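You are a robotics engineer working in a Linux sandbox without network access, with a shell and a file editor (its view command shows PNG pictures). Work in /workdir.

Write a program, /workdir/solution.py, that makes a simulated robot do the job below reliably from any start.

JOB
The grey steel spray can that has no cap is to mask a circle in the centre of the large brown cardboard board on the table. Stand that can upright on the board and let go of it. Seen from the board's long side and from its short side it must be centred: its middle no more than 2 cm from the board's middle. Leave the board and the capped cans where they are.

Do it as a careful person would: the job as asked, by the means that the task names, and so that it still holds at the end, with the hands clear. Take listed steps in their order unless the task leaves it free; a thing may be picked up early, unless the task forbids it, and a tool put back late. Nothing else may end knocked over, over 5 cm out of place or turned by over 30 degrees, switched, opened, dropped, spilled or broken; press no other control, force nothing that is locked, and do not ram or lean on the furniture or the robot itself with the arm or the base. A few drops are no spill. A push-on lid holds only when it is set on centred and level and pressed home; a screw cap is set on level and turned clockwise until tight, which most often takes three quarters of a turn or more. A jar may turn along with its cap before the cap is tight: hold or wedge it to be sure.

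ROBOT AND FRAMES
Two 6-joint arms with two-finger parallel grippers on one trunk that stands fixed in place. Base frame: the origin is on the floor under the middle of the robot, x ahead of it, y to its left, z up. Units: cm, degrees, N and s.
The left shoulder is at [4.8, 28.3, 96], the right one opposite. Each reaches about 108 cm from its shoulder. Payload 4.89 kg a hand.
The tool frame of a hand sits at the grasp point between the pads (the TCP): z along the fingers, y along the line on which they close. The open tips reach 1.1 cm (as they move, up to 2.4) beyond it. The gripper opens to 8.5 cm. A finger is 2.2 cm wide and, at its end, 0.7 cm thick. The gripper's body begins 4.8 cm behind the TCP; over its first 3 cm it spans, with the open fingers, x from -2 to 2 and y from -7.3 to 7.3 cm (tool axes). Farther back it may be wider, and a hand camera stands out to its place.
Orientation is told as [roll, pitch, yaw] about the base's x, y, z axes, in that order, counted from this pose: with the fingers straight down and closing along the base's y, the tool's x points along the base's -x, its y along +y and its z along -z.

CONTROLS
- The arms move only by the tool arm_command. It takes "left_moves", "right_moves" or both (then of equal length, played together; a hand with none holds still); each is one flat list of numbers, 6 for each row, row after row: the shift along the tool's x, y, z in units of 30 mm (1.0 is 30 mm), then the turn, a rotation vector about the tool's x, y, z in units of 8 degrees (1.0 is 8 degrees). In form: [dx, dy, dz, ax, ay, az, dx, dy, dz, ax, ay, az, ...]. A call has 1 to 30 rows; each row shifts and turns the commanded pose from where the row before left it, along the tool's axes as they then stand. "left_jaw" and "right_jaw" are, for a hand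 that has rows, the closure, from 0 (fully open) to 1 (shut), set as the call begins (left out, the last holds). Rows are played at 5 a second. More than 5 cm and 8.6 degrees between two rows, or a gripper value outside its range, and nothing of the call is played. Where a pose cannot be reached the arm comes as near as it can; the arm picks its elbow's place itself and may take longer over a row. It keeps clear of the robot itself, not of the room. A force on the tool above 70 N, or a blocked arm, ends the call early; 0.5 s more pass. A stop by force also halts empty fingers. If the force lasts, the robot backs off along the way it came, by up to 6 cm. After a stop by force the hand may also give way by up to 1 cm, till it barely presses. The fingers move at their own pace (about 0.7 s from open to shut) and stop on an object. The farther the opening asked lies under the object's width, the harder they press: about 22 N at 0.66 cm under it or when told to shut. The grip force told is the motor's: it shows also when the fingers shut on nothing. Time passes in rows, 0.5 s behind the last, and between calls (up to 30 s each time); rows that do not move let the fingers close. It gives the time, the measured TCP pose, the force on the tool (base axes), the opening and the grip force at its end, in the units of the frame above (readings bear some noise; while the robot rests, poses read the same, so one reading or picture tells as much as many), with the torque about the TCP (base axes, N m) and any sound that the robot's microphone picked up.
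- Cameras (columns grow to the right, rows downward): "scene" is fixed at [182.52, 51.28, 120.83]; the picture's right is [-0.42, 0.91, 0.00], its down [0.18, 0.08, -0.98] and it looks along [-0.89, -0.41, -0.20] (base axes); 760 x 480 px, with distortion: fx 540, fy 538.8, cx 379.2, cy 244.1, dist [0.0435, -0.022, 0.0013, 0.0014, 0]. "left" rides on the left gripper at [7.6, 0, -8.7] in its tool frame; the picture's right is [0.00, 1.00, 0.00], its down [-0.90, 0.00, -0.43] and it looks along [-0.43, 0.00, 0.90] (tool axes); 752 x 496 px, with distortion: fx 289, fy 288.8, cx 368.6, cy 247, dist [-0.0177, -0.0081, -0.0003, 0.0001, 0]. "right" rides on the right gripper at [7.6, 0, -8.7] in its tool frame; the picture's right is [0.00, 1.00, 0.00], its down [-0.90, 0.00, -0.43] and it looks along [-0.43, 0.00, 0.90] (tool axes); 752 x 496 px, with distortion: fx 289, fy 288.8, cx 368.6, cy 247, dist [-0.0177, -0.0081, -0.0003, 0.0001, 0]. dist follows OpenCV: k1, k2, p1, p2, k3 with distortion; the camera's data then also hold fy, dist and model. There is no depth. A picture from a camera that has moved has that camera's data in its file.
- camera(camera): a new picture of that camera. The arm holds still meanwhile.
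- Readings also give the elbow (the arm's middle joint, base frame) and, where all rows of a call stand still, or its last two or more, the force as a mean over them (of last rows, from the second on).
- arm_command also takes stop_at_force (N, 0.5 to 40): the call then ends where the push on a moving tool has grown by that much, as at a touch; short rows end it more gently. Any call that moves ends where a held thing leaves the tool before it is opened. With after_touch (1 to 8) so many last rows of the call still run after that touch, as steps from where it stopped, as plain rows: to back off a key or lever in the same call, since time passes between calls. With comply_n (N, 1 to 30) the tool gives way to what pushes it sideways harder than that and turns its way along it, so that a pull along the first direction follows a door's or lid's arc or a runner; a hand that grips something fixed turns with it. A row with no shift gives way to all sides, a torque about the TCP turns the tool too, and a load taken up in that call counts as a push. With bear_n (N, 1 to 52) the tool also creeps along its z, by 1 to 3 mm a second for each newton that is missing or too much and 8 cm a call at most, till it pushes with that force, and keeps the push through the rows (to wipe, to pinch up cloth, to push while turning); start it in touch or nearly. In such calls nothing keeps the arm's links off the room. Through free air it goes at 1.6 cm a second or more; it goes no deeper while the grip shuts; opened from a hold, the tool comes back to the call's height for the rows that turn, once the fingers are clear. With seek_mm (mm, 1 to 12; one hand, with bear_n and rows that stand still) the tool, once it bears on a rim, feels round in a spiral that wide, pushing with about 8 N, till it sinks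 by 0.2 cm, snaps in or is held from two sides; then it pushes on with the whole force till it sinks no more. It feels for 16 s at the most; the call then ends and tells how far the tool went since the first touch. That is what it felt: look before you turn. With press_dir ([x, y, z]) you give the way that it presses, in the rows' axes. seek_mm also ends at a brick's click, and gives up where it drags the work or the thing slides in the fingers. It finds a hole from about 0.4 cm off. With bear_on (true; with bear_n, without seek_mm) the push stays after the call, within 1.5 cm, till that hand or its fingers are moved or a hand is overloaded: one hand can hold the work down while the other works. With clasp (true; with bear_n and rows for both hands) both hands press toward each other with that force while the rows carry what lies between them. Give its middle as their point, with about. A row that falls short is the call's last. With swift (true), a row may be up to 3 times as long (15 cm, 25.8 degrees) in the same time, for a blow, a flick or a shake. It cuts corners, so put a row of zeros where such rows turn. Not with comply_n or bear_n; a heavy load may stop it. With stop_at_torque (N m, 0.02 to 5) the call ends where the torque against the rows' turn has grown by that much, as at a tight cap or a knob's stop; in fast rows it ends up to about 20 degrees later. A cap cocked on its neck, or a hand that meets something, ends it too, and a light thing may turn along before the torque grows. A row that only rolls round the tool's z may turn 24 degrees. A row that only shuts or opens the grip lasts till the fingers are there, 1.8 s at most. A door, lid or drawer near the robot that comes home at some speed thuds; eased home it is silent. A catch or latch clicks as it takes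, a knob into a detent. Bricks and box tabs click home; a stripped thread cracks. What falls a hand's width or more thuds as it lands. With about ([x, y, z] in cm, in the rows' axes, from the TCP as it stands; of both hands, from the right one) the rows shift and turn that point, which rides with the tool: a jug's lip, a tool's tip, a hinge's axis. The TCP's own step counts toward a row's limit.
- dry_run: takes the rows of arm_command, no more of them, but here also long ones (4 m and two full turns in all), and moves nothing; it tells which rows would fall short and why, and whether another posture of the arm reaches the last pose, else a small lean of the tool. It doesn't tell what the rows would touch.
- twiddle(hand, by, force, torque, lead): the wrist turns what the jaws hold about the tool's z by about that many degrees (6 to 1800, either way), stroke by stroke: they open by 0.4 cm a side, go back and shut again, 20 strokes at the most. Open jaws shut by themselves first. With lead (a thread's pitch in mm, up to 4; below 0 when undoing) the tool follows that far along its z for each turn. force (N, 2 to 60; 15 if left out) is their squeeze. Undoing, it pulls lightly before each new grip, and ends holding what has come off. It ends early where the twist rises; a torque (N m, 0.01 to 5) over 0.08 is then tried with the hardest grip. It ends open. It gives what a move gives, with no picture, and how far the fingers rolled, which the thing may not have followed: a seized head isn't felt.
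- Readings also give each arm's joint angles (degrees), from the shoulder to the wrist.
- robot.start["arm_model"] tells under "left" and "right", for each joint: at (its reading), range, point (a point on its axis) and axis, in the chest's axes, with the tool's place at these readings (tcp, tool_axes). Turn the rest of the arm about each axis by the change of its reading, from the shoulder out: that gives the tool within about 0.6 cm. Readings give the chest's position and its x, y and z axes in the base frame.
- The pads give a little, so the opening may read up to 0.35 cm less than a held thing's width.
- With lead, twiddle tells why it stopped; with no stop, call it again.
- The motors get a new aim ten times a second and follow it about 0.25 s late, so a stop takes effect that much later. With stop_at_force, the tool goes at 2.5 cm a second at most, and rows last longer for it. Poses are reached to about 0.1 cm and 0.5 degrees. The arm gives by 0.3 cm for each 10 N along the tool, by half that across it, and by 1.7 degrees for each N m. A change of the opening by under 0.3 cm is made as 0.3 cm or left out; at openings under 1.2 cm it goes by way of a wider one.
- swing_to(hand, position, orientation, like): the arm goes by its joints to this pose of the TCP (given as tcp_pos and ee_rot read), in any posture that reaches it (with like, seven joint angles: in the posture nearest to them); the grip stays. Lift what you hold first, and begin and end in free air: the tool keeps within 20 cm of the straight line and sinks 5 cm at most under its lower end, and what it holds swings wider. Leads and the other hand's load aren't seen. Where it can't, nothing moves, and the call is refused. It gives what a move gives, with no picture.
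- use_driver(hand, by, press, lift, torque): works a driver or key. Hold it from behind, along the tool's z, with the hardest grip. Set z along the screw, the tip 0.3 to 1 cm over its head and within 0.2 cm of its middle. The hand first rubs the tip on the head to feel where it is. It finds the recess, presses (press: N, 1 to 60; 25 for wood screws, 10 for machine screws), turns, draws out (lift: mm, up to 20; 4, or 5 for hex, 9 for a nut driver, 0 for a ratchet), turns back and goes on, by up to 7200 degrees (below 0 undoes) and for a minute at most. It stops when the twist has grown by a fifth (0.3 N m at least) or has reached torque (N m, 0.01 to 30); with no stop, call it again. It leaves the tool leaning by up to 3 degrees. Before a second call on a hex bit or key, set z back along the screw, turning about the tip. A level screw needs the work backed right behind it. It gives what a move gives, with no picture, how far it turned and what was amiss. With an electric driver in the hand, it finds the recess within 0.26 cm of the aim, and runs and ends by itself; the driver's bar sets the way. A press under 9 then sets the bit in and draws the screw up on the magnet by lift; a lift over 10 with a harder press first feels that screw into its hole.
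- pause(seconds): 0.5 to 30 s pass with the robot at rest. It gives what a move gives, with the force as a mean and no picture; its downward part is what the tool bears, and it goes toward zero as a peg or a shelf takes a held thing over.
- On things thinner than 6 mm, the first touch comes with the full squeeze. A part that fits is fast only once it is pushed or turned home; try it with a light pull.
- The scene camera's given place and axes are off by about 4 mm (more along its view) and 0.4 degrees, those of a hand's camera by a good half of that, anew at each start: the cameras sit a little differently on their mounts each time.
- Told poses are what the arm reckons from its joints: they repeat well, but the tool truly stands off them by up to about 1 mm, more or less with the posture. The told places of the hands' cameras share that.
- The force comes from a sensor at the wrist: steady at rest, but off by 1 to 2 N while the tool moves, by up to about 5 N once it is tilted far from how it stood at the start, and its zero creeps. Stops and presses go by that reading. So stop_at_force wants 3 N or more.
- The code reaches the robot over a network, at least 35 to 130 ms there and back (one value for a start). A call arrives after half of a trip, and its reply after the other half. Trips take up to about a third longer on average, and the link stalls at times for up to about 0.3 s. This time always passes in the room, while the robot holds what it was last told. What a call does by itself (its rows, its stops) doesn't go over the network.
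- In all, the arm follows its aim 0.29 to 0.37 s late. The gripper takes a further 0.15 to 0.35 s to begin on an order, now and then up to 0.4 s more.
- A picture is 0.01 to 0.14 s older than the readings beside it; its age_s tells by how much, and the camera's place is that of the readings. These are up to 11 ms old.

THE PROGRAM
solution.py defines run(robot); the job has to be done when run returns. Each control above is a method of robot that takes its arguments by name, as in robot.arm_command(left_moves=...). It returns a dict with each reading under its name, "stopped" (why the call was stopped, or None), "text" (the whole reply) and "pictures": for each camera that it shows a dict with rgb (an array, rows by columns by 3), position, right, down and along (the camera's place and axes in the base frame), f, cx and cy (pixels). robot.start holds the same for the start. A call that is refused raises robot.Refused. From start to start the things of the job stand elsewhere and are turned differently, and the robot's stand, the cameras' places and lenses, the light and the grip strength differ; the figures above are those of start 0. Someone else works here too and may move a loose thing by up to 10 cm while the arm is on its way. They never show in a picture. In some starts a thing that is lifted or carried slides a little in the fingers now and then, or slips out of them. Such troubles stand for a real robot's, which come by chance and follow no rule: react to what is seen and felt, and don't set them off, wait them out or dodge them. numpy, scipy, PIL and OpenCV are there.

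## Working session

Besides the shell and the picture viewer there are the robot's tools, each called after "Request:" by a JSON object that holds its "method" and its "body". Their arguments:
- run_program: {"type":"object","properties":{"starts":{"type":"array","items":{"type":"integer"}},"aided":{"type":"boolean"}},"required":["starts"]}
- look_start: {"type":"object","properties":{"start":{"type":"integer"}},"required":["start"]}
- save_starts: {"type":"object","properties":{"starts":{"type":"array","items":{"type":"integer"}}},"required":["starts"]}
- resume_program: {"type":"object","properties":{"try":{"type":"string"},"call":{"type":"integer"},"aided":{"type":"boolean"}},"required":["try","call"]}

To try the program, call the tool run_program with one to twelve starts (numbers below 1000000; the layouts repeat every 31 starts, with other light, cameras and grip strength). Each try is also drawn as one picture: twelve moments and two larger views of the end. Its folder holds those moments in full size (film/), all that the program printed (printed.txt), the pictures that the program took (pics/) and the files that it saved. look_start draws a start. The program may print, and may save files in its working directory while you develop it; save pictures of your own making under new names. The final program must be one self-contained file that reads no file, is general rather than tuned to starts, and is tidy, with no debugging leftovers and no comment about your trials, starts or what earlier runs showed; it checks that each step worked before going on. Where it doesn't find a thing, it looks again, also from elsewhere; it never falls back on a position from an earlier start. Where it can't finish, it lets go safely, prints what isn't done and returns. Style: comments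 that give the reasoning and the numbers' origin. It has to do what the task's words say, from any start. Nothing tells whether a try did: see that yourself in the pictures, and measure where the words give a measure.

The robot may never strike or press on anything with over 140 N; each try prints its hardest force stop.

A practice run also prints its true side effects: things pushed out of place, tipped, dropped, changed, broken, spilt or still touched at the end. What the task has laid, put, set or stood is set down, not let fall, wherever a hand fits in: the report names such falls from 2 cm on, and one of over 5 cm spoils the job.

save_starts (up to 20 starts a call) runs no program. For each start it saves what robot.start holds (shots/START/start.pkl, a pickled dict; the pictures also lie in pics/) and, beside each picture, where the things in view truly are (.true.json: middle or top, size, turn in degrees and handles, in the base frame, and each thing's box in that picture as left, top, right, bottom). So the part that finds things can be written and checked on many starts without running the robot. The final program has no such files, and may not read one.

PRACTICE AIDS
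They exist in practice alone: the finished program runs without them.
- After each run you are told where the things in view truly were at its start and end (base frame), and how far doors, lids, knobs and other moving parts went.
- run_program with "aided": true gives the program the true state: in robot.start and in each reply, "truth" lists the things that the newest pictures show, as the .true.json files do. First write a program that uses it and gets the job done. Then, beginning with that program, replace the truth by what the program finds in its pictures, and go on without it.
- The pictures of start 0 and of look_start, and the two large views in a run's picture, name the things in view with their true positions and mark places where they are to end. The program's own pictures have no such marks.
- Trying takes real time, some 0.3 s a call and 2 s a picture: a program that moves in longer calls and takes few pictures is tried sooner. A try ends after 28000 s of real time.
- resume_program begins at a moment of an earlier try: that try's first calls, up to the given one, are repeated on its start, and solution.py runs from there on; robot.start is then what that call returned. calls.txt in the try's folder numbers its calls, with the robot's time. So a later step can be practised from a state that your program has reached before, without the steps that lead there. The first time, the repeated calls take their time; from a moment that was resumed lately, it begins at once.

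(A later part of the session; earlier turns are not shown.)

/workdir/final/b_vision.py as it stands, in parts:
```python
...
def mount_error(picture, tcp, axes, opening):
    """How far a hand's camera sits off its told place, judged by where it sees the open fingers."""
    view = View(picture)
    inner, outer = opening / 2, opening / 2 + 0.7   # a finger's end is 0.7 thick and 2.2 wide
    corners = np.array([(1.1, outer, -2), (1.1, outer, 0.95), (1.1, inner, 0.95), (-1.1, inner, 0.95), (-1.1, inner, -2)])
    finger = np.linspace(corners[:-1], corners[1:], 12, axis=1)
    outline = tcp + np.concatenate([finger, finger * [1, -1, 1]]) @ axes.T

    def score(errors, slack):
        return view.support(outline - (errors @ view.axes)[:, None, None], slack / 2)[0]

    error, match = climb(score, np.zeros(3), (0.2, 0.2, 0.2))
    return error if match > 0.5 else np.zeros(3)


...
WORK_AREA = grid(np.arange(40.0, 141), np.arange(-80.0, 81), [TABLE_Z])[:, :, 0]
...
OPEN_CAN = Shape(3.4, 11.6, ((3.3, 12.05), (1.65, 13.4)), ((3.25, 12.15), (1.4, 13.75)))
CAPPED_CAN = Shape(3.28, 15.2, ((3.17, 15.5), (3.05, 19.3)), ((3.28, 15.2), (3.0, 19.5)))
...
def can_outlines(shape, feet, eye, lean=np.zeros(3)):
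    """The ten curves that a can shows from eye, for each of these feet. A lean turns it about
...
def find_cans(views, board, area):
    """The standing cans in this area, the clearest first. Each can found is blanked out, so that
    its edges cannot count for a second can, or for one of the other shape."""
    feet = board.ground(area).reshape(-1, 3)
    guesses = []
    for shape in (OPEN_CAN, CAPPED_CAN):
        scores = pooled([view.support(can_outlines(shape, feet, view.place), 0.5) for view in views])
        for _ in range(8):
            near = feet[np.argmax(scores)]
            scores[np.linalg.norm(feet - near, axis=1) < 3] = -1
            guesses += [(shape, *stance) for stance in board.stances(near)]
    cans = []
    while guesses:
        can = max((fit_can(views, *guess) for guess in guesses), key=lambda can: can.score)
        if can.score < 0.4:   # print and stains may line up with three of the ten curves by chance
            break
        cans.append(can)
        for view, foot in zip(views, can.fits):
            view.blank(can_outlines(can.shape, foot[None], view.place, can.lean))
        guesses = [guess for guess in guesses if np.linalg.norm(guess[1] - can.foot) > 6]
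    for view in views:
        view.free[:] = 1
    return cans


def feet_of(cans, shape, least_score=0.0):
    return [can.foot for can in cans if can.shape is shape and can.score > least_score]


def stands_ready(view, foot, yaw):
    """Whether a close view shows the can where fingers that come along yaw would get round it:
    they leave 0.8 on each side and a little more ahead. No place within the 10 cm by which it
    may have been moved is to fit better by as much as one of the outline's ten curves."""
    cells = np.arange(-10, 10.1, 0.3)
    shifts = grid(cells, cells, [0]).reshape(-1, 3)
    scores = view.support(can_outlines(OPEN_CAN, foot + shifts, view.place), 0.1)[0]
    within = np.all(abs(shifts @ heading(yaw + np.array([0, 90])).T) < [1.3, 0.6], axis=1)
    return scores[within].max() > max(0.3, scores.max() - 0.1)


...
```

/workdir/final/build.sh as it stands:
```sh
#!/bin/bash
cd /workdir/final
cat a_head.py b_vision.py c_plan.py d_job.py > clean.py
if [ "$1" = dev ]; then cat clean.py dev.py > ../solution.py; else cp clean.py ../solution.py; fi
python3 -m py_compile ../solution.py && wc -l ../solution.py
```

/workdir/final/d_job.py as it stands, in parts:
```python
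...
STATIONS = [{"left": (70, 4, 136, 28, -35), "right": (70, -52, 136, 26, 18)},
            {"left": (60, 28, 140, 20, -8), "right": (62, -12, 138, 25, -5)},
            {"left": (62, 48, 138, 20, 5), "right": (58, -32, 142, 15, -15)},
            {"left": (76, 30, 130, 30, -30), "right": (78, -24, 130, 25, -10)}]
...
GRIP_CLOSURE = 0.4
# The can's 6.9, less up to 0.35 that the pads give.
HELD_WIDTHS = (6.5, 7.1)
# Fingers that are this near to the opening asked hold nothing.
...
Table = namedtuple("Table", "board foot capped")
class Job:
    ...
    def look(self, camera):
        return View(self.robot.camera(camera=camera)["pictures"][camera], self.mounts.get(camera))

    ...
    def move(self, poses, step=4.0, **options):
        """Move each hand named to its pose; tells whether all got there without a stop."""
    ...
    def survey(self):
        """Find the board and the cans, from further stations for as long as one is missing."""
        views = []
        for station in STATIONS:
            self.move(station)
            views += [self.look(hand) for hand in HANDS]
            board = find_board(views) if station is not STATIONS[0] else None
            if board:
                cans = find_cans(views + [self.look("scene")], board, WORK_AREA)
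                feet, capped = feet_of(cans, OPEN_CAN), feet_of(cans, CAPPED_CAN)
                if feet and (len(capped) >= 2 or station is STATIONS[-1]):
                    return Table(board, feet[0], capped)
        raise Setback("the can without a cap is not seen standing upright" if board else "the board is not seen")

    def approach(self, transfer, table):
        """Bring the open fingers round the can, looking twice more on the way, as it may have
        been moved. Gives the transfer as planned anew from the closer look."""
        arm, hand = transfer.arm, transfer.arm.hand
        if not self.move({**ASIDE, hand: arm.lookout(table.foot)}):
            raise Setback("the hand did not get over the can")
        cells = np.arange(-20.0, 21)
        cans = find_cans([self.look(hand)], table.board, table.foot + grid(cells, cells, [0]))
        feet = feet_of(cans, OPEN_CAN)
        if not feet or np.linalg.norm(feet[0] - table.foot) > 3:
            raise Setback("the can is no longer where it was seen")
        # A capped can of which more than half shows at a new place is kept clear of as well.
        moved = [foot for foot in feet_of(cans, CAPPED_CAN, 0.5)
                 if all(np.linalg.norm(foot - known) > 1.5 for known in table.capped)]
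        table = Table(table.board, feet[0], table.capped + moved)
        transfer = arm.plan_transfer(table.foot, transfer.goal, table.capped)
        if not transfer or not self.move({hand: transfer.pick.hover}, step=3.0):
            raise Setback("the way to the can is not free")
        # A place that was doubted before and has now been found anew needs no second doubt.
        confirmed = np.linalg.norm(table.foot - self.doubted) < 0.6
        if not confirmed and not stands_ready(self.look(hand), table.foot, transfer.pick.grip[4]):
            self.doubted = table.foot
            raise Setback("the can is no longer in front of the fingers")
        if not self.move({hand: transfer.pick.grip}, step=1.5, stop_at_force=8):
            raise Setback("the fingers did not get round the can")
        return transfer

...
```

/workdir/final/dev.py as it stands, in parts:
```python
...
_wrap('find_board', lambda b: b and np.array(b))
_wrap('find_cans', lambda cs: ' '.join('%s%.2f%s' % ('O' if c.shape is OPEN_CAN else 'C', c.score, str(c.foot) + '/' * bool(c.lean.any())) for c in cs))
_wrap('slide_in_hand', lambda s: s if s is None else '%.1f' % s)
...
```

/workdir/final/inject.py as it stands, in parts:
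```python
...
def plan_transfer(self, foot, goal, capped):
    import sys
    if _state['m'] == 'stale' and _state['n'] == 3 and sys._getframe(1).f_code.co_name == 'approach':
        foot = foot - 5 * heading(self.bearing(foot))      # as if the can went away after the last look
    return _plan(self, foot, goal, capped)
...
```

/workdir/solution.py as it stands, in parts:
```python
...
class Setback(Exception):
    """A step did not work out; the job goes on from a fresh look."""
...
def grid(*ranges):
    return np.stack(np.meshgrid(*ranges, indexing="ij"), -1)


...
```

```bash
cd /workdir/final && python3 - <<'EOF'
def sub(f,a,b):
    s=open(f).read(); assert s.count(a)==1,(f,a,s.count(a)); open(f,'w').write(s.replace(a,b))
sub('b_vision.py','''def feet_of(cans, shape, least_score=0.0):
    return [can.foot for can in cans if can.shape is shape and can.score > least_score]


''','')
sub('b_vision.py','''    """The standing cans in this area, the clearest first. Each can found is blanked out, so that
    its edges cannot count for a second can, or for one of the other shape."""''','''    """The clearest standing can without a cap in this area (or None), and the capped cans. Each
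    can found is blanked out, so that its edges cannot count for another can, of either shape."""''')
sub('b_vision.py','''        view.free[:] = 1
    return cans
''','''        view.free[:] = 1
    return next((can for can in cans if can.shape is OPEN_CAN), None), [can for can in cans if can.shape is CAPPED_CAN]
''')
sub('b_vision.py','def stands_ready(view, foot, yaw):','def stands_ready(view, can, yaw):')
sub('b_vision.py','can_outlines(OPEN_CAN, foot + shifts, view.place), 0.1)','can_outlines(can.shape, can.foot + shifts, view.place, can.lean), 0.1)')
sub('d_job.py','''# The can's 6.9, less up to 0.35 that the pads give.
HELD_WIDTHS = (6.5, 7.1)''','''# The can's 6.9, less up to 0.35 that the pads give, or up to 0.4 more if it leans on the edge.
HELD_WIDTHS = (6.5, 7.4)''')
s=open('d_job.py').read()
a=s.index('                cans = find_cans(views + ['); b=s.index('        raise Setback("the can without')
s=s[:a]+'''                can, capped = find_cans(views + [self.look("scene")], board, WORK_AREA)
                if can and (len(capped) >= 2 or station is STATIONS[-1]):
                    return Table(board, can.foot, [other.foot for other in capped])
'''+s[b:]
a=s.index('        cans = find_cans([self.look(hand)]'); b=s.index('        if not self.move({hand: transfer.pick.grip}')
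s=s[:a]+'''        can, capped = find_cans([self.look(hand)], table.board, table.foot + grid(cells, cells, [0]))
        if not can or np.linalg.norm(can.foot - table.foot) > 3:
            raise Setback("the can is no longer where it was seen")
        # A capped can of which more than half shows at a new place is kept clear of as well.
        moved = [other.foot for other in capped
                 if other.score > 0.5 and all(np.linalg.norm(other.foot - known) > 1.5 for known in table.capped)]
        transfer = arm.plan_transfer(can.foot, transfer.goal, table.capped + moved)
        if not transfer or not self.move({hand: transfer.pick.hover}, step=3.0):
            raise Setback("the way to the can is not free")
        # A place that was doubted before and has now been found anew needs no second doubt.
        confirmed = np.linalg.norm(can.foot - self.doubted) < 0.6
        if not confirmed and not stands_ready(self.look(hand), can, transfer.pick.grip[4]):
            self.doubted = can.foot
            raise Setback("the can is no longer in front of the fingers")
'''+s[b:]
open('d_job.py','w').write(s)
sub('dev.py',"for c in cs))","for c in [cs[0]] * bool(cs[0]) + cs[1]))")
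EOF
./build.sh dev && cat inject.py >> ../solution.py
```

```text
771 ../solution.py
```

Request:
{"method": "run_program", "body": {"starts": [51,58,63,65,70,79], "aided": true}}

```text
start 51: the program ran to its end; ended at 186 s after 127 calls; force stops 0; side effects: none; picture: runs/012_start51/film.png
truly, at the start (base frame, cm): webbing spray can middle [71.2, -32.2, 92.9], turned -39.0 degrees; cardboard backing board middle [105.7, 30.2, 86.2], turned 97.0 degrees; spray nozzle middle [71.2, -32.2, 100.8], slid to -0.0 (shut 0.0, open 0.3); spray can cap middle [93.5, -40.0, 103.4], turned -80.0 degrees; black spray can middle [93.5, -40.0, 94.3], turned -80.0 degrees
truly, at the end (base frame, cm): webbing spray can middle [106.1, 30.5, 93.3], turned -4.0 degrees; cardboard backing board middle [105.7, 30.2, 86.2], turned 97.0 degrees
truly, parts that move: spray nozzle slides from 0 (shut) to 3 (open) mm: -0 at the start, -0 to -0 on the way, -0 at the end
MODE edge
Done: the can stands 0.3 cm along and 0.5 cm across from the board's middle.

start 58: the program ran to its end; ended at 191 s after 115 calls; force stops 0; side effects: none; picture: runs/012_start58/film.png
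truly, at the start (base frame, cm): webbing spray can middle [89.1, -25.8, 92.9], turned -153.0 degrees; cardboard backing board middle [91.4, 20.8, 86.2], turned -30.0 degrees; spray nozzle middle [89.1, -25.8, 100.8], slid to -0.0 (shut 0.0, open 0.3); spray can cap middle [88.5, -40.0, 103.4], turned -80.0 degrees
truly, at the end (base frame, cm): webbing spray can middle [90.9, 20.9, 93.3], turned -107.0 degrees; cardboard backing board middle [91.4, 20.8, 86.2], turned -30.0 degrees
truly, parts that move: spray nozzle slides from 0 (shut) to 3 (open) mm: -0 at the start, -0 to -0 on the way, -0 at the end
MODE edge
Done: the can stands 0.2 cm along and 0.1 cm across from the board's middle.

start 63: the program ran to its end; ended at 191 s after 123 calls; force stops 0; side effects: none; picture: runs/012_start63/film.png
truly, at the start (base frame, cm): webbing spray can middle [82.5, -37.5, 92.9], turned -34.0 degrees; cardboard backing board middle [82.3, 26.5, 86.2], turned 177.0 degrees
truly, at the end (base frame, cm): webbing spray can middle [81.9, 26.3, 93.3], turned 6.0 degrees; cardboard backing board middle [82.3, 26.5, 86.2], turned 177.0 degrees; spray nozzle middle [81.9, 26.3, 101.2], slid to -0.0 (shut 0.0, open 0.3)
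truly, parts that move: spray nozzle slides from 0 (shut) to 3 (open) mm: -0 at the start, -0 to -0 on the way, -0 at the end
MODE edge
Done: the can stands 0.4 cm along and 0.2 cm across from the board's middle.

start 65: the program ran to its end; ended at 168 s after 115 calls; force stops 0; side effects: none; picture: runs/012_start65/film.png
truly, at the start (base frame, cm): webbing spray can middle [79.3, -25.7, 92.9], turned 162.0 degrees; cardboard backing board middle [102.9, 24.2, 86.2], turned -22.0 degrees; spray nozzle middle [79.3, -25.7, 100.8], slid to -0.0 (shut 0.0, open 0.3)
truly, at the end (base frame, cm): webbing spray can middle [102.9, 24.4, 93.3], turned -176.0 degrees; cardboard backing board middle [102.9, 24.2, 86.2], turned -22.0 degrees
truly, parts that move: spray nozzle slides from 0 (shut) to 3 (open) mm: -0 at the start, -0 to -0 on the way, -0 at the end
MODE edge
Looking again: the can slid in the fingers.
Looking again: the can slid in the fingers.
Done: the can stands 0.2 cm along and 0.0 cm across from the board's middle.

start 70: the program ran to its end; ended at 189 s after 115 calls; force stops 0; side effects: none; picture: runs/012_start70/film.png
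truly, at the start (base frame, cm): webbing spray can middle [77.3, -9.1, 92.9], turned -37.0 degrees; cardboard backing board middle [101.8, 17.6, 86.2], turned 174.0 degrees; spray nozzle middle [77.3, -9.1, 100.8], slid to -0.0 (shut 0.0, open 0.3)
truly, at the end (base frame, cm): webbing spray can middle [101.9, 17.7, 93.3], turned -18.0 degrees; cardboard backing board middle [101.8, 17.6, 86.2], turned 174.0 degrees
truly, parts that move: spray nozzle slides from 0 (shut) to 3 (open) mm: -0 at the start, -0 to -0 on the way, -0 at the end
MODE edge
Done: the can stands 0.4 cm along and 0.0 cm across from the board's middle.

start 79: the program ran to its end; ended at 179 s after 113 calls; force stops 0; side effects: none; picture: runs/012_start79/film.png
truly, at the start (base frame, cm): webbing spray can middle [93.0, -21.4, 92.9], turned 87.0 degrees; cardboard backing board middle [105.9, 15.7, 86.2], turned 78.0 degrees; spray can cap middle [88.5, -40.0, 103.4], turned -80.0 degrees; black spray can middle [88.5, -40.0, 94.3], turned -80.0 degrees; spray nozzle middle [93.0, -21.4, 100.8], slid to -0.0 (shut 0.0, open 0.3)
truly, at the end (base frame, cm): webbing spray can middle [105.5, 15.5, 93.3], turned 107.0 degrees; cardboard backing board middle [105.9, 15.7, 86.2], turned 78.0 degrees
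truly, parts that move: spray nozzle slides from 0 (shut) to 3 (open) mm: -0 at the start, -0 to -0 on the way, -0 at the end
MODE edge
Done: the can stands 0.3 cm along and 0.4 cm across from the board's middle.
```

```bash
cd /workdir/final && ./build.sh && cat d_job.py && awk 'length>120' ../solution.py; python3 -m pyflakes ../solution.py 2>&1 | head
```

```text
729 ../solution.py
# ---------------------------------------------------------------------------------------------
# Doing the job.
# ---------------------------------------------------------------------------------------------

# Poses about 50 above the table from which the hands' cameras see all of it. The first two
# pairs are always used, as one can may hide another from any one side; the rest where needed.
STATIONS = [{"left": (70, 4, 136, 28, -35), "right": (70, -52, 136, 26, 18)},
            {"left": (60, 28, 140, 20, -8), "right": (62, -12, 138, 25, -5)},
            {"left": (62, 48, 138, 20, 5), "right": (58, -32, 142, 15, -15)},
            {"left": (76, 30, 130, 30, -30), "right": (78, -24, 130, 25, -10)}]
# Where the idle hand waits, out of the other arm's way.
ASIDE = {"left": (58, 56, 134, 22, -35), "right": (58, -56, 134, 22, 35)}
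# Asks for an opening of 5.1: the full squeeze on the can's wall, yet fingers that lose the can
# stay far from its nozzle.
GRIP_CLOSURE = 0.4
# The can's 6.9, less up to 0.35 that the pads give, or up to 0.4 more if it leans on the edge.
HELD_WIDTHS = (6.5, 7.4)
# Fingers that are this near to the opening asked hold nothing.
EMPTY_WIDTH = 5.4
# After a longer slide the pads are near the end of the wall, and the can is gripped anew.
MOST_SLIDE = 1.3
# Half of the 2 cm that the job allows; the other half is left for the error of measuring.
CENTRED = 1.0
# One or two transfers do the job; the rest is for slips and for things that have been moved.
ROUNDS = 12

Table = namedtuple("Table", "board foot capped")


class Job:
    def __init__(self, robot):
        self.robot = robot
        self.readings = robot.start
        self.arms = [Arm(robot.start, hand) for hand in HANDS]
        self.doubted = np.full(3, np.inf)
        self.mounts = {hand: mount_error(robot.start["pictures"][hand], *self.tool(hand), self.opening(hand))
                       for hand in HANDS}

    def tool(self, hand):
        """The TCP and the tool's axes (as columns)."""
        turn = Rotation.from_euler("xyz", self.readings[hand + "_ee_rot"], degrees=True)
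        return np.array(self.readings[hand + "_tcp_pos"], float), turn.as_matrix() @ FINGERS_DOWN

    def pose(self, hand):
        _, pitch, yaw = self.readings[hand + "_ee_rot"]
        return np.array([*self.readings[hand + "_tcp_pos"], -pitch, yaw])

    def opening(self, hand):
        return self.readings[hand + "_gripper_width"]

    def holds(self, hand):
        return HELD_WIDTHS[0] < self.opening(hand) < HELD_WIDTHS[1]

    def look(self, camera):
        return View(self.robot.camera(camera=camera)["pictures"][camera], self.mounts.get(camera))

    def rows(self, hand, pose, step):
        """Rows (units of 3 cm and 8 degrees) in a straight line to pose, of step cm and 6 degrees at most."""
        tcp, axes = self.tool(hand)
        shift = pose[:3] - tcp
        turn = Rotation.from_matrix(axes.T @ tool_axes(pose)).as_rotvec(degrees=True)
        count = int(max(np.linalg.norm(shift) / step, np.linalg.norm(turn) / 6)) + 1
        turned = Rotation.from_rotvec(np.outer(np.arange(count) / count, turn), degrees=True)
        return np.column_stack([turned.inv().apply(shift @ axes) / 3, np.tile(turn / 8, (count, 1))]) / count

    def move(self, poses, step=4.0, **options):
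        """Move each hand named to its pose; tells whether all got there without a stop."""
        rows = {hand: self.rows(hand, np.array(pose, float), step) for hand, pose in poses.items()}
        count = max(map(len, rows.values()))
        rows = {hand: np.pad(r, [(0, count - len(r)), (0, 0)]) for hand, r in rows.items()}
        for first in range(0, count, 30):
            moves = {hand + "_moves": r[first:first + 30].ravel().tolist() for hand, r in rows.items()}
            self.readings = self.robot.arm_command(**moves, **options)
            if self.readings["stopped"]:
                return False
        return all(np.linalg.norm(self.tool(hand)[0] - pose[:3]) < 0.6 for hand, pose in poses.items())

    def set_jaw(self, hand, closure):
        """Five still rows and the call's last 0.5 s cover the gripper's delay and its travel."""
        self.readings = self.robot.arm_command(**{hand + "_moves": [0] * 6 * 5, hand + "_jaw": closure})

    def survey(self):
        """Find the board and the cans, from further stations for as long as one is missing."""
        views = []
        for station in STATIONS:
            self.move(station)
            views += [self.look(hand) for hand in HANDS]
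            board = find_board(views) if station is not STATIONS[0] else None
            if board:
                can, capped = find_cans(views + [self.look("scene")], board, WORK_AREA)
                if can and (len(capped) >= 2 or station is STATIONS[-1]):
                    return Table(board, can.foot, [other.foot for other in capped])
        raise Setback("the can without a cap is not seen standing upright" if board else "the board is not seen")

    def approach(self, transfer, table):
        """Bring the open fingers round the can, looking twice more on the way, as it may have
        been moved. Gives the transfer as planned anew from the closer look."""
        arm, hand = transfer.arm, transfer.arm.hand
        if not self.move({**ASIDE, hand: arm.lookout(table.foot)}):
            raise Setback("the hand did not get over the can")
        cells = np.arange(-20.0, 21)
        can, capped = find_cans([self.look(hand)], table.board, table.foot + grid(cells, cells, [0]))
        if not can or np.linalg.norm(can.foot - table.foot) > 3:
            raise Setback("the can is no longer where it was seen")
        # A capped can of which more than half shows at a new place is kept clear of as well.
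        moved = [other.foot for other in capped
                 if other.score > 0.5 and all(np.linalg.norm(other.foot - known) > 1.5 for known in table.capped)]
        transfer = arm.plan_transfer(can.foot, transfer.goal, table.capped + moved)
        if not transfer or not self.move({hand: transfer.pick.hover}, step=3.0):
            raise Setback("the way to the can is not free")
        # A place that was doubted before and has now been found anew needs no second doubt.
        confirmed = np.linalg.norm(can.foot - self.doubted) < 0.6
        if not confirmed and not stands_ready(self.look(hand), can, transfer.pick.grip[4]):
            self.doubted = can.foot
            raise Setback("the can is no longer in front of the fingers")
        if not self.move({hand: transfer.pick.grip}, step=1.5, stop_at_force=8):
            raise Setback("the fingers did not get round the can")
        return transfer

    def held_foot(self, hand, transfer):
        """Where the can's foot is if it has not slid since it was gripped."""
        pose = self.pose(hand)
        return pose[:3] - GRIP_HEIGHT * UP + transfer.pick.short * heading(pose[4])

    def carry(self, transfer, board):
        """Grip the can and carry it, leg by leg. It is set down at the goal, or as soon as its
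        grip is in doubt."""
        hand = transfer.arm.hand
        self.set_jaw(hand, GRIP_CLOSURE)
        if not self.holds(hand):
            raise Setback("the fingers did not close on the can")
        gripped = self.look(hand), self.held_foot(hand, transfer)
        slide, last_force = 0.0, np.inf
        try:
            for pose in legs(transfer, board):
                arrived = self.move({hand: pose}, step=1.5)
                seen = slide_in_hand(*gripped, self.look(hand), self.held_foot(hand, transfer))
                slide = slide if seen is None else seen
                # The can weighs 3.3 N, so a rise of 2 N tells that the table has taken it over.
                force = self.readings[hand + "_force"][2]
                if not self.holds(hand) or seen is None or slide > MOST_SLIDE or force > last_force + 2:
                    raise Setback("the can slid in the fingers")
                if not arrived:
                    raise Setback("the hand was stopped on its way")
                last_force = force
        finally:
            foot = self.held_foot(hand, transfer) - slide * UP
            self.lower(hand, foot[2] - board.ground(foot)[2])

    def lower(self, hand, gap):
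        """Lower the can, which hangs about gap above its support, till that bears its weight
        (4 N, at under 1 cm a second). A stop more than 1 cm early is tested by a further push."""
        touch = self.pose(hand) - [0, 0, max(gap, 0), 0, 0]
        for _ in range(3):
            if self.opening(hand) < EMPTY_WIDTH:
                return
            self.move({hand: touch - [0, 0, 1.0, 0, 0]}, step=0.15, stop_at_force=4)
            if self.pose(hand)[2] < touch[2] + 1.0:
                return

    def withdraw(self, arm):
        """Open the fingers fully, draw them up and back off the can, and rise over all cans."""
        hand = arm.hand
        for _ in range(3):
            if self.opening(hand) < 8.3:
                self.set_jaw(hand, 0)
        pose = self.pose(hand)
        rise = TABLE_Z + GRIP_HEIGHT + HOVER - pose[2]
        if rise > 1:
            self.move({hand: pose + [*(rise * (UP - 0.4 * heading(pose[4]))), 0, 0]}, step=2.0)
        if pose[2] < TABLE_Z + LOOKOUT - 1:
            self.move({hand: arm.lookout(np.array([*pose[:2], TABLE_Z]))})

    def bring_nearer(self, table):
        transfer = choose_transfer(self.arms, table.foot, table.board, table.capped)
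        if not transfer:
            raise Setback("neither arm has a free way for the can")
        try:
            self.carry(self.approach(transfer, table), table.board)
        finally:
            self.withdraw(transfer.arm)


def run(robot):
    job = Job(robot)
    for rounds_left in range(ROUNDS, -1, -1):
        try:
            table = job.survey()
            offset = table.board.offset(table.foot)
            state = "the can stands %.1f cm along and %.1f cm across from the board's middle" % tuple(offset)
            if offset.max() <= CENTRED:
                print("Done: %s." % state)
                return
            if rounds_left:
                job.bring_nearer(table)
        except (Setback, robot.Refused) as trouble:
            state = str(trouble)
            print("Looking again: %s." % state)
    print("Not done, the can is not centred on the board: %s." % state)
    corners = np.array([(1.1, outer, -2), (1.1, outer, 0.95), (1.1, inner, 0.95), (-1.1, inner, 0.95), (-1.1, inner, -2)])
python3.13: No module named pyflakes
```

Request:
{"method": "run_program", "body": {"starts": [1001,1002,1003,1004,1005,1006,1007,1008,1009,1010,1011,1012]}}

```text
start 1001: the program ran to its end; ended at 66 s after 51 calls; force stops 0; side effects: none; picture: runs/013_start1001/film.png
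truly, at the start (base frame, cm): webbing spray can middle [68.3, -36.7, 92.9], turned -139.0 degrees; cardboard backing board middle [94.2, 8.4, 86.2], turned 130.0 degrees; spray nozzle middle [68.3, -36.7, 100.8], slid to -0.0 (shut 0.0, open 0.3); spray can cap middle [88.5, -45.0, 103.4], turned -80.0 degrees; black spray can middle [88.5, -45.0, 94.3], turned -80.0 degrees
truly, at the end (base frame, cm): webbing spray can middle [94.0, 8.4, 93.3], turned -110.0 degrees; cardboard backing board middle [94.2, 8.4, 86.2], turned 130.0 degrees
truly, parts that move: spray nozzle slides from 0 (shut) to 3 (open) mm: -0 at the start, -0 to -0 on the way, -0 at the end
Done: the can stands 0.1 cm along and 0.0 cm across from the board's middle.

start 1002: the program ran to its end; ended at 64 s after 49 calls; force stops 0; side effects: none; picture: runs/013_start1002/film.png
truly, at the start (base frame, cm): webbing spray can middle [103.3, -21.5, 92.9], turned 154.0 degrees; cardboard backing board middle [77.4, 14.1, 86.2], turned 78.0 degrees; spray can cap middle [88.5, -40.0, 103.4], turned -80.0 degrees
truly, at the end (base frame, cm): webbing spray can middle [77.1, 14.4, 93.3], turned -145.0 degrees; cardboard backing board middle [77.4, 14.1, 86.2], turned 78.0 degrees; spray nozzle middle [77.1, 14.4, 101.2], slid to -0.0 (shut 0.0, open 0.3)
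truly, parts that move: spray nozzle slides from 0 (shut) to 3 (open) mm: -0 at the start, -0 to -0 on the way, -0 at the end
Done: the can stands 0.8 cm along and 0.1 cm across from the board's middle.

start 1003: the program ran to its end; ended at 58 s after 43 calls; force stops 0; side effects: none; picture: runs/013_start1003/film.png
truly, at the start (base frame, cm): webbing spray can middle [94.1, -8.3, 92.9], turned 121.0 degrees; cardboard backing board middle [89.7, 23.7, 86.2], turned 173.0 degrees
truly, at the end (base frame, cm): webbing spray can middle [89.5, 23.2, 93.3], turned 139.0 degrees; cardboard backing board middle [89.7, 23.7, 86.2], turned 173.0 degrees
truly, parts that move: spray nozzle slides from 0 (shut) to 3 (open) mm: -0 at the start, -0 to -0 on the way, -0 at the end
Done: the can stands 0.1 cm along and 0.2 cm across from the board's middle.

start 1004: the program ran to its end; ended at 68 s after 49 calls; force stops 0; side effects: none; picture: runs/013_start1004/film.png
truly, at the start (base frame, cm): webbing spray can middle [79.8, -15.5, 92.9], turned -13.0 degrees; cardboard backing board middle [78.6, 32.5, 86.2], turned -89.0 degrees; spray nozzle middle [79.8, -15.5, 100.8], slid to -0.0 (shut 0.0, open 0.3)
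truly, at the end (base frame, cm): webbing spray can middle [78.3, 32.4, 93.3], turned 19.0 degrees; cardboard backing board middle [78.6, 32.5, 86.2], turned -89.0 degrees; spray nozzle middle [78.3, 32.4, 101.2], slid to -0.0 (shut 0.0, open 0.3)
truly, parts that move: spray nozzle slides from 0 (shut) to 3 (open) mm: -0 at the start, -0 to -0 on the way, -0 at the end
Done: the can stands 0.0 cm along and 0.2 cm across from the board's middle.

start 1005: the program ran to its end; ended at 97 s after 63 calls; force stops 0; side effects: none; picture: runs/013_start1005/film.png
truly, at the start (base frame, cm): webbing spray can middle [101.8, -15.0, 92.9], turned 88.0 degrees; cardboard backing board middle [94.9, 17.9, 86.2], turned 23.0 degrees
truly, at the end (base frame, cm): webbing spray can middle [94.7, 18.1, 93.3], turned 113.0 degrees; cardboard backing board middle [94.9, 17.9, 86.2], turned 22.0 degrees
truly, parts that move: spray nozzle slides from 0 (shut) to 3 (open) mm: -0 at the start, -0 to -0 on the way, -0 at the end
Looking again: the can slid in the fingers.
Done: the can stands 0.1 cm along and 0.2 cm across from the board's middle.

start 1006: the program ran to its end; ended at 64 s after 47 calls; force stops 0; side effects: none; picture: runs/013_start1006/film.png
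truly, at the start (base frame, cm): webbing spray can middle [70.0, -3.3, 92.9], turned 114.0 degrees; cardboard backing board middle [90.0, 35.6, 86.2], turned -20.0 degrees; spray nozzle middle [70.0, -3.3, 100.8], slid to -0.0 (shut 0.0, open 0.3)
truly, at the end (base frame, cm): webbing spray can middle [89.7, 35.1, 93.3], turned 143.0 degrees; cardboard backing board middle [90.0, 35.6, 86.2], turned -20.0 degrees
truly, parts that move: spray nozzle slides from 0 (shut) to 3 (open) mm: -0 at the start, -0 to -0 on the way, -0 at the end
Done: the can stands 0.1 cm along and 0.6 cm across from the board's middle.

start 1007: the program ran to its end; ended at 69 s after 57 calls; force stops 0; side effects: none; picture: runs/013_start1007/film.png
truly, at the start (base frame, cm): webbing spray can middle [73.2, -35.4, 92.9], turned 88.0 degrees; cardboard backing board middle [84.7, 29.7, 86.2], turned -60.0 degrees; spray nozzle middle [73.2, -35.4, 100.8], slid to -0.0 (shut 0.0, open 0.3); spray can cap middle [88.5, -35.0, 103.4], turned -80.0 degrees; black spray can middle [88.5, -35.0, 94.3], turned -80.0 degrees
truly, at the end (base frame, cm): webbing spray can middle [84.7, 29.5, 93.3], turned 131.0 degrees; cardboard backing board middle [84.7, 29.7, 86.2], turned -60.0 degrees
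truly, parts that move: spray nozzle slides from 0 (shut) to 3 (open) mm: -0 at the start, -0 to -0 on the way, -0 at the end
Done: the can stands 0.2 cm along and 0.3 cm across from the board's middle.

start 1008: the program ran to its end; ended at 64 s after 49 calls; force stops 0; side effects: none; picture: runs/013_start1008/film.png
truly, at the start (base frame, cm): webbing spray can middle [97.1, -20.7, 92.9], turned -163.0 degrees; cardboard backing board middle [90.4, 22.9, 86.2], turned -130.0 degrees; spray can cap middle [93.5, -40.0, 103.4], turned -80.0 degrees; black spray can middle [93.5, -40.0, 94.3], turned -80.0 degrees; spray nozzle middle [97.1, -20.7, 100.8], slid to -0.0 (shut 0.0, open 0.3)
truly, at the end (base frame, cm): webbing spray can middle [90.1, 22.6, 93.3], turned -133.0 degrees; cardboard backing board middle [90.4, 22.9, 86.2], turned -130.0 degrees
truly, parts that move: spray nozzle slides from 0 (shut) to 3 (open) mm: -0 at the start, -0 to -0 on the way, -0 at the end
Done: the can stands 0.3 cm along and 0.3 cm across from the board's middle.

start 1009: the program ran to its end; ended at 60 s after 45 calls; force stops 0; side effects: none; picture: runs/013_start1009/film.png
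truly, at the start (base frame, cm): webbing spray can middle [93.0, -21.4, 92.9], turned 87.0 degrees; cardboard backing board middle [105.9, 15.7, 86.2], turned 78.0 degrees; spray can cap middle [88.5, -40.0, 103.4], turned -80.0 degrees; spray nozzle middle [93.0, -21.4, 100.8], slid to -0.0 (shut 0.0, open 0.3); black spray can middle [88.5, -40.0, 94.3], turned -80.0 degrees
truly, at the end (base frame, cm): webbing spray can middle [105.4, 15.6, 93.3], turned 113.0 degrees; cardboard backing board middle [105.9, 15.7, 86.2], turned 78.0 degrees
truly, parts that move: spray nozzle slides from 0 (shut) to 3 (open) mm: -0 at the start, -0 to -0 on the way, -0 at the end
Done: the can stands 0.4 cm along and 0.5 cm across from the board's middle.

start 1010: the program ran to its end; ended at 60 s after 45 calls; force stops 0; side effects: none; picture: runs/013_start1010/film.png
truly, at the start (base frame, cm): webbing spray can middle [89.1, -19.4, 92.9], turned 11.0 degrees; cardboard backing board middle [84.6, 18.5, 86.2], turned -83.0 degrees; spray nozzle middle [89.1, -19.4, 100.8], slid to -0.0 (shut 0.0, open 0.3); spray can cap middle [93.5, -40.0, 103.4], turned -80.0 degrees; black spray can middle [93.5, -40.0, 94.3], turned -80.0 degrees
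truly, at the end (base frame, cm): webbing spray can middle [84.2, 18.6, 93.3], turned 33.0 degrees; cardboard backing board middle [84.6, 18.5, 86.2], turned -83.0 degrees
truly, parts that move: spray nozzle slides from 0 (shut) to 3 (open) mm: -0 at the start, -0 to -0 on the way, -0 at the end
Done: the can stands 0.3 cm along and 0.2 cm across from the board's middle.

start 1011: the program ran to its end; ended at 73 s after 53 calls; force stops 0; side effects: none; picture: runs/013_start1011/film.png
truly, at the start (base frame, cm): webbing spray can middle [82.3, -17.5, 92.9], turned 174.0 degrees; cardboard backing board middle [100.0, 36.3, 86.2], turned 2.0 degrees; spray nozzle middle [82.3, -17.5, 100.8], slid to -0.0 (shut 0.0, open 0.3); spray can cap middle [88.5, -40.0, 103.4], turned -80.0 degrees; black spray can middle [88.5, -40.0, 94.3], turned -80.0 degrees
truly, at the end (base frame, cm): webbing spray can middle [99.7, 36.1, 93.3], turned -152.0 degrees; cardboard backing board middle [100.0, 36.3, 86.2], turned 2.0 degrees
truly, parts that move: spray nozzle slides from 0 (shut) to 3 (open) mm: -0 at the start, -0 to -0 on the way, -0 at the end
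Done: the can stands 0.0 cm along and 0.1 cm across from the board's middle.

start 1012: the program ran to its end; ended at 70 s after 57 calls; force stops 0; side effects: none; picture: runs/013_start1012/film.png
truly, at the start (base frame, cm): webbing spray can middle [71.2, -32.2, 92.9], turned -39.0 degrees; cardboard backing board middle [105.7, 30.2, 86.2], turned 97.0 degrees; spray nozzle middle [71.2, -32.2, 100.8], slid to -0.0 (shut 0.0, open 0.3)
truly, at the end (base frame, cm): webbing spray can middle [105.2, 29.7, 93.3], turned 6.0 degrees; cardboard backing board middle [105.7, 30.2, 86.2], turned 97.0 degrees
truly, parts that move: spray nozzle slides from 0 (shut) to 3 (open) mm: -0 at the start, -0 to -0 on the way, -0 at the end
Done: the can stands 0.4 cm along and 0.7 cm across from the board's middle.
```

```bash
cd /workdir/final && python3 - <<'EOF'
def sub(f,a,b):
    s=open(f).read(); assert s.count(a)==1,(f,a,s.count(a)); open(f,'w').write(s.replace(a,b))
sub('b_vision.py','''    inner, outer = opening / 2, opening / 2 + 0.7   # a finger's end is 0.7 thick and 2.2 wide
    corners = np.array([(1.1, outer, -2), (1.1, outer, 0.95), (1.1, inner, 0.95), (-1.1, inner, 0.95), (-1.1, inner, -2)])
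''','''    # The last 3 cm of a finger: 2.2 wide, 0.7 thick, and with a tip just under 1 beyond the TCP.
    inner, outer, tip = opening / 2, opening / 2 + 0.7, 0.95
    corners = np.array([(1.1, outer, -2), (1.1, outer, tip), (1.1, inner, tip), (-1.1, inner, tip), (-1.1, inner, -2)])
''')
sub('d_job.py','ROUNDS = 12','ROUNDS = 15')
sub('d_job.py','"Not done, the can is not centred on the board: %s."','"Not done: the can is not seen to stand centred on the board (%s)."')
EOF
./build.sh dev
```

```text
772 ../solution.py
```

Request:
{"method": "run_program", "body": {"starts": [62,93,124,155,186,217,64,95,75,89,78,85], "aided": true}}

```text
start 62: the program ran to its end; ended at 168 s after 105 calls; force stops 0; side effects: none; picture: runs/014_start62/film.png
truly, at the start (base frame, cm): webbing spray can middle [110.4, -37.4, 92.9], turned -124.0 degrees; cardboard backing board middle [83.6, 34.9, 86.2], turned -28.0 degrees
truly, at the end (base frame, cm): webbing spray can middle [83.5, 34.5, 93.3], turned -77.0 degrees; cardboard backing board middle [83.6, 34.9, 86.2], turned -28.0 degrees
truly, parts that move: spray nozzle slides from 0 (shut) to 3 (open) mm: -0 at the start, -0 to -0 on the way, -0 at the end
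Looking again: the fingers did not get round the can.
Looking again: the fingers did not get round the can.
Looking again: the fingers did not get round the can.
Done: the can stands 0.1 cm along and 0.0 cm across from the board's middle.

start 93: the program ran to its end; ended at 191 s after 123 calls; force stops 0; side effects: none; picture: runs/014_start93/film.png
truly, at the start (base frame, cm): webbing spray can middle [110.4, -37.4, 92.9], turned -124.0 degrees; cardboard backing board middle [83.6, 34.9, 86.2], turned -28.0 degrees
truly, at the end (base frame, cm): webbing spray can middle [83.2, 34.8, 93.3], turned -77.0 degrees; cardboard backing board middle [83.6, 34.9, 86.2], turned -28.0 degrees
truly, parts that move: spray nozzle slides from 0 (shut) to 3 (open) mm: -0 at the start, -0 to -0 on the way, -0 at the end
Looking again: the can slid in the fingers.
Looking again: the can slid in the fingers.
Looking again: the can slid in the fingers.
Done: the can stands 0.1 cm along and 0.1 cm across from the board's middle.

start 124: the program ran to its end; ended at 127 s after 87 calls; force stops 0; side effects: none; picture: runs/014_start124/film.png
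truly, at the start (base frame, cm): webbing spray can middle [110.4, -37.4, 92.9], turned -124.0 degrees; cardboard backing board middle [83.6, 34.9, 86.2], turned -28.0 degrees; spray can cap middle [93.5, -45.0, 103.4], turned -80.0 degrees; black spray can middle [93.5, -45.0, 94.3], turned -80.0 degrees
truly, at the end (base frame, cm): webbing spray can middle [83.6, 35.0, 93.3], turned -75.0 degrees; cardboard backing board middle [83.6, 34.9, 86.2], turned -28.0 degrees
truly, parts that move: spray nozzle slides from 0 (shut) to 3 (open) mm: -0 at the start, -0 to -0 on the way, -0 at the end
Done: the can stands 0.1 cm along and 0.5 cm across from the board's middle.

start 155: the program ran to its end; ended at 221 s after 143 calls; force stops 0; side effects: none; picture: runs/014_start155/film.png
truly, at the start (base frame, cm): webbing spray can middle [110.4, -37.4, 92.9], turned -124.0 degrees; cardboard backing board middle [83.6, 34.9, 86.2], turned -28.0 degrees
truly, at the end (base frame, cm): webbing spray can middle [83.3, 34.4, 93.3], turned -79.0 degrees; cardboard backing board middle [83.6, 34.9, 86.2], turned -28.0 degrees
truly, parts that move: spray nozzle slides from 0 (shut) to 3 (open) mm: -0 at the start, -0 to -0 on the way, -0 at the end
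Looking again: the can slid in the fingers.
Looking again: the can slid in the fingers.
Looking again: the can slid in the fingers.
Looking again: the can slid in the fingers.
Done: the can stands 0.1 cm along and 0.4 cm across from the board's middle.

start 186: the program ran to its end; ended at 156 s after 103 calls; force stops 0; side effects: none; picture: runs/014_start186/film.png
truly, at the start (base frame, cm): webbing spray can middle [110.4, -37.4, 92.9], turned -124.0 degrees; cardboard backing board middle [83.6, 34.9, 86.2], turned -28.0 degrees
truly, at the end (base frame, cm): webbing spray can middle [82.7, 34.3, 93.3], turned -75.0 degrees; cardboard backing board middle [83.6, 34.9, 86.2], turned -28.0 degrees
truly, parts that move: spray nozzle slides from 0 (shut) to 3 (open) mm: -0 at the start, -0 to -0 on the way, -0 at the end
Looking again: the can slid in the fingers.
Looking again: the can slid in the fingers.
Done: the can stands 0.4 cm along and 0.5 cm across from the board's middle.

start 217: the program ran to its end; ended at 84 s after 61 calls; force stops 0; side effects: none; picture: runs/014_start217/film.png
truly, at the start (base frame, cm): webbing spray can middle [110.4, -37.4, 92.9], turned -124.0 degrees; cardboard backing board middle [83.6, 34.9, 86.2], turned -28.0 degrees
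truly, at the end (base frame, cm): webbing spray can middle [83.4, 34.9, 93.3], turned -75.0 degrees; cardboard backing board middle [83.6, 34.9, 86.2], turned -28.0 degrees
truly, parts that move: spray nozzle slides from 0 (shut) to 3 (open) mm: -0 at the start, -0 to -0 on the way, -0 at the end
Done: the can stands 0.2 cm along and 0.3 cm across from the board's middle.

start 64: the program ran to its end; ended at 117 s after 75 calls; force stops 0; side effects: none; picture: runs/014_start64/film.png
truly, at the start (base frame, cm): webbing spray can middle [76.2, -42.3, 92.9], turned 82.0 degrees; cardboard backing board middle [101.0, 13.2, 86.2], turned -107.0 degrees; spray nozzle middle [76.2, -42.3, 100.8], slid to -0.0 (shut 0.0, open 0.3); spray can cap middle [98.5, -45.0, 103.4], turned -80.0 degrees
truly, at the end (base frame, cm): webbing spray can middle [100.6, 12.9, 93.3], turned 123.0 degrees; cardboard backing board middle [101.0, 13.2, 86.2], turned -107.0 degrees
truly, parts that move: spray nozzle slides from 0 (shut) to 3 (open) mm: -0 at the start, -0 to -0 on the way, -0 at the end
Done: the can stands 0.4 cm along and 0.2 cm across from the board's middle.

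start 95: the program ran to its end; ended at 113 s after 75 calls; force stops 0; side effects: none; picture: runs/014_start95/film.png
truly, at the start (base frame, cm): webbing spray can middle [76.2, -42.3, 92.9], turned 82.0 degrees; cardboard backing board middle [101.0, 13.2, 86.2], turned -107.0 degrees; spray nozzle middle [76.2, -42.3, 100.8], slid to -0.0 (shut 0.0, open 0.3)
truly, at the end (base frame, cm): webbing spray can middle [100.6, 13.1, 93.3], turned 125.0 degrees; cardboard backing board middle [101.0, 13.2, 86.2], turned -107.0 degrees
truly, parts that move: spray nozzle slides from 0 (shut) to 3 (open) mm: -0 at the start, -0 to -0 on the way, -0 at the end
Done: the can stands 0.2 cm along and 0.4 cm across from the board's middle.

start 75: the program ran to its end; ended at 61 s after 43 calls; force stops 0; side effects: none; picture: runs/014_start75/film.png
truly, at the start (base frame, cm): webbing spray can middle [101.8, -15.0, 92.9], turned 88.0 degrees; cardboard backing board middle [94.9, 17.9, 86.2], turned 22.0 degrees
truly, at the end (base frame, cm): webbing spray can middle [94.7, 17.7, 93.3], turned 112.0 degrees; cardboard backing board middle [94.9, 17.9, 86.2], turned 22.0 degrees
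truly, parts that move: spray nozzle slides from 0 (shut) to 3 (open) mm: -0 at the start, -0 to -0 on the way, -0 at the end
Done: the can stands 0.1 cm along and 0.1 cm across from the board's middle.

start 89: the program ran to its end; ended at 65 s after 49 calls; force stops 0; side effects: none; picture: runs/014_start89/film.png
truly, at the start (base frame, cm): webbing spray can middle [89.1, -25.8, 92.9], turned -153.0 degrees; cardboard backing board middle [91.4, 20.8, 86.2], turned -30.0 degrees; spray can cap middle [88.5, -40.0, 103.4], turned -80.0 degrees; spray nozzle middle [89.1, -25.8, 100.8], slid to -0.0 (shut 0.0, open 0.3); black spray can middle [88.5, -40.0, 94.3], turned -80.0 degrees
truly, at the end (base frame, cm): webbing spray can middle [91.1, 20.3, 93.3], turned -111.0 degrees; cardboard backing board middle [91.4, 20.8, 86.2], turned -30.0 degrees
truly, parts that move: spray nozzle slides from 0 (shut) to 3 (open) mm: -0 at the start, -0 to -0 on the way, -0 at the end
Done: the can stands 0.3 cm along and 0.4 cm across from the board's middle.

start 78: the program ran to its end; ended at 65 s after 49 calls; force stops 0; side effects: none; picture: runs/014_start78/film.png
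truly, at the start (base frame, cm): webbing spray can middle [97.1, -20.7, 92.9], turned -163.0 degrees; cardboard backing board middle [90.4, 22.9, 86.2], turned -130.0 degrees
truly, at the end (base frame, cm): webbing spray can middle [90.2, 22.7, 93.3], turned -133.0 degrees; cardboard backing board middle [90.4, 22.9, 86.2], turned -130.0 degrees
truly, parts that move: spray nozzle slides from 0 (shut) to 3 (open) mm: -0 at the start, -0 to -0 on the way, -0 at the end
Done: the can stands 0.3 cm along and 0.1 cm across from the board's middle.

start 85: the program ran to its end; ended at 142 s after 99 calls; force stops 0; side effects: none; picture: runs/014_start85/film.png
truly, at the start (base frame, cm): webbing spray can middle [74.7, -35.8, 92.9], turned -35.0 degrees; cardboard backing board middle [111.0, 28.5, 86.2], turned -14.0 degrees; spray nozzle middle [74.7, -35.8, 100.8], slid to -0.0 (shut 0.0, open 0.3)
truly, at the end (base frame, cm): webbing spray can middle [111.4, 28.3, 93.3], turned 4.0 degrees; cardboard backing board middle [111.0, 28.5, 86.2], turned -14.0 degrees
truly, parts that move: spray nozzle slides from 0 (shut) to 3 (open) mm: -0 at the start, -0 to -0 on the way, -0 at the end
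Looking again: the can slid in the fingers.
Looking again: the can slid in the fingers.
Done: the can stands 0.5 cm along and 0.0 cm across from the board's middle.
```

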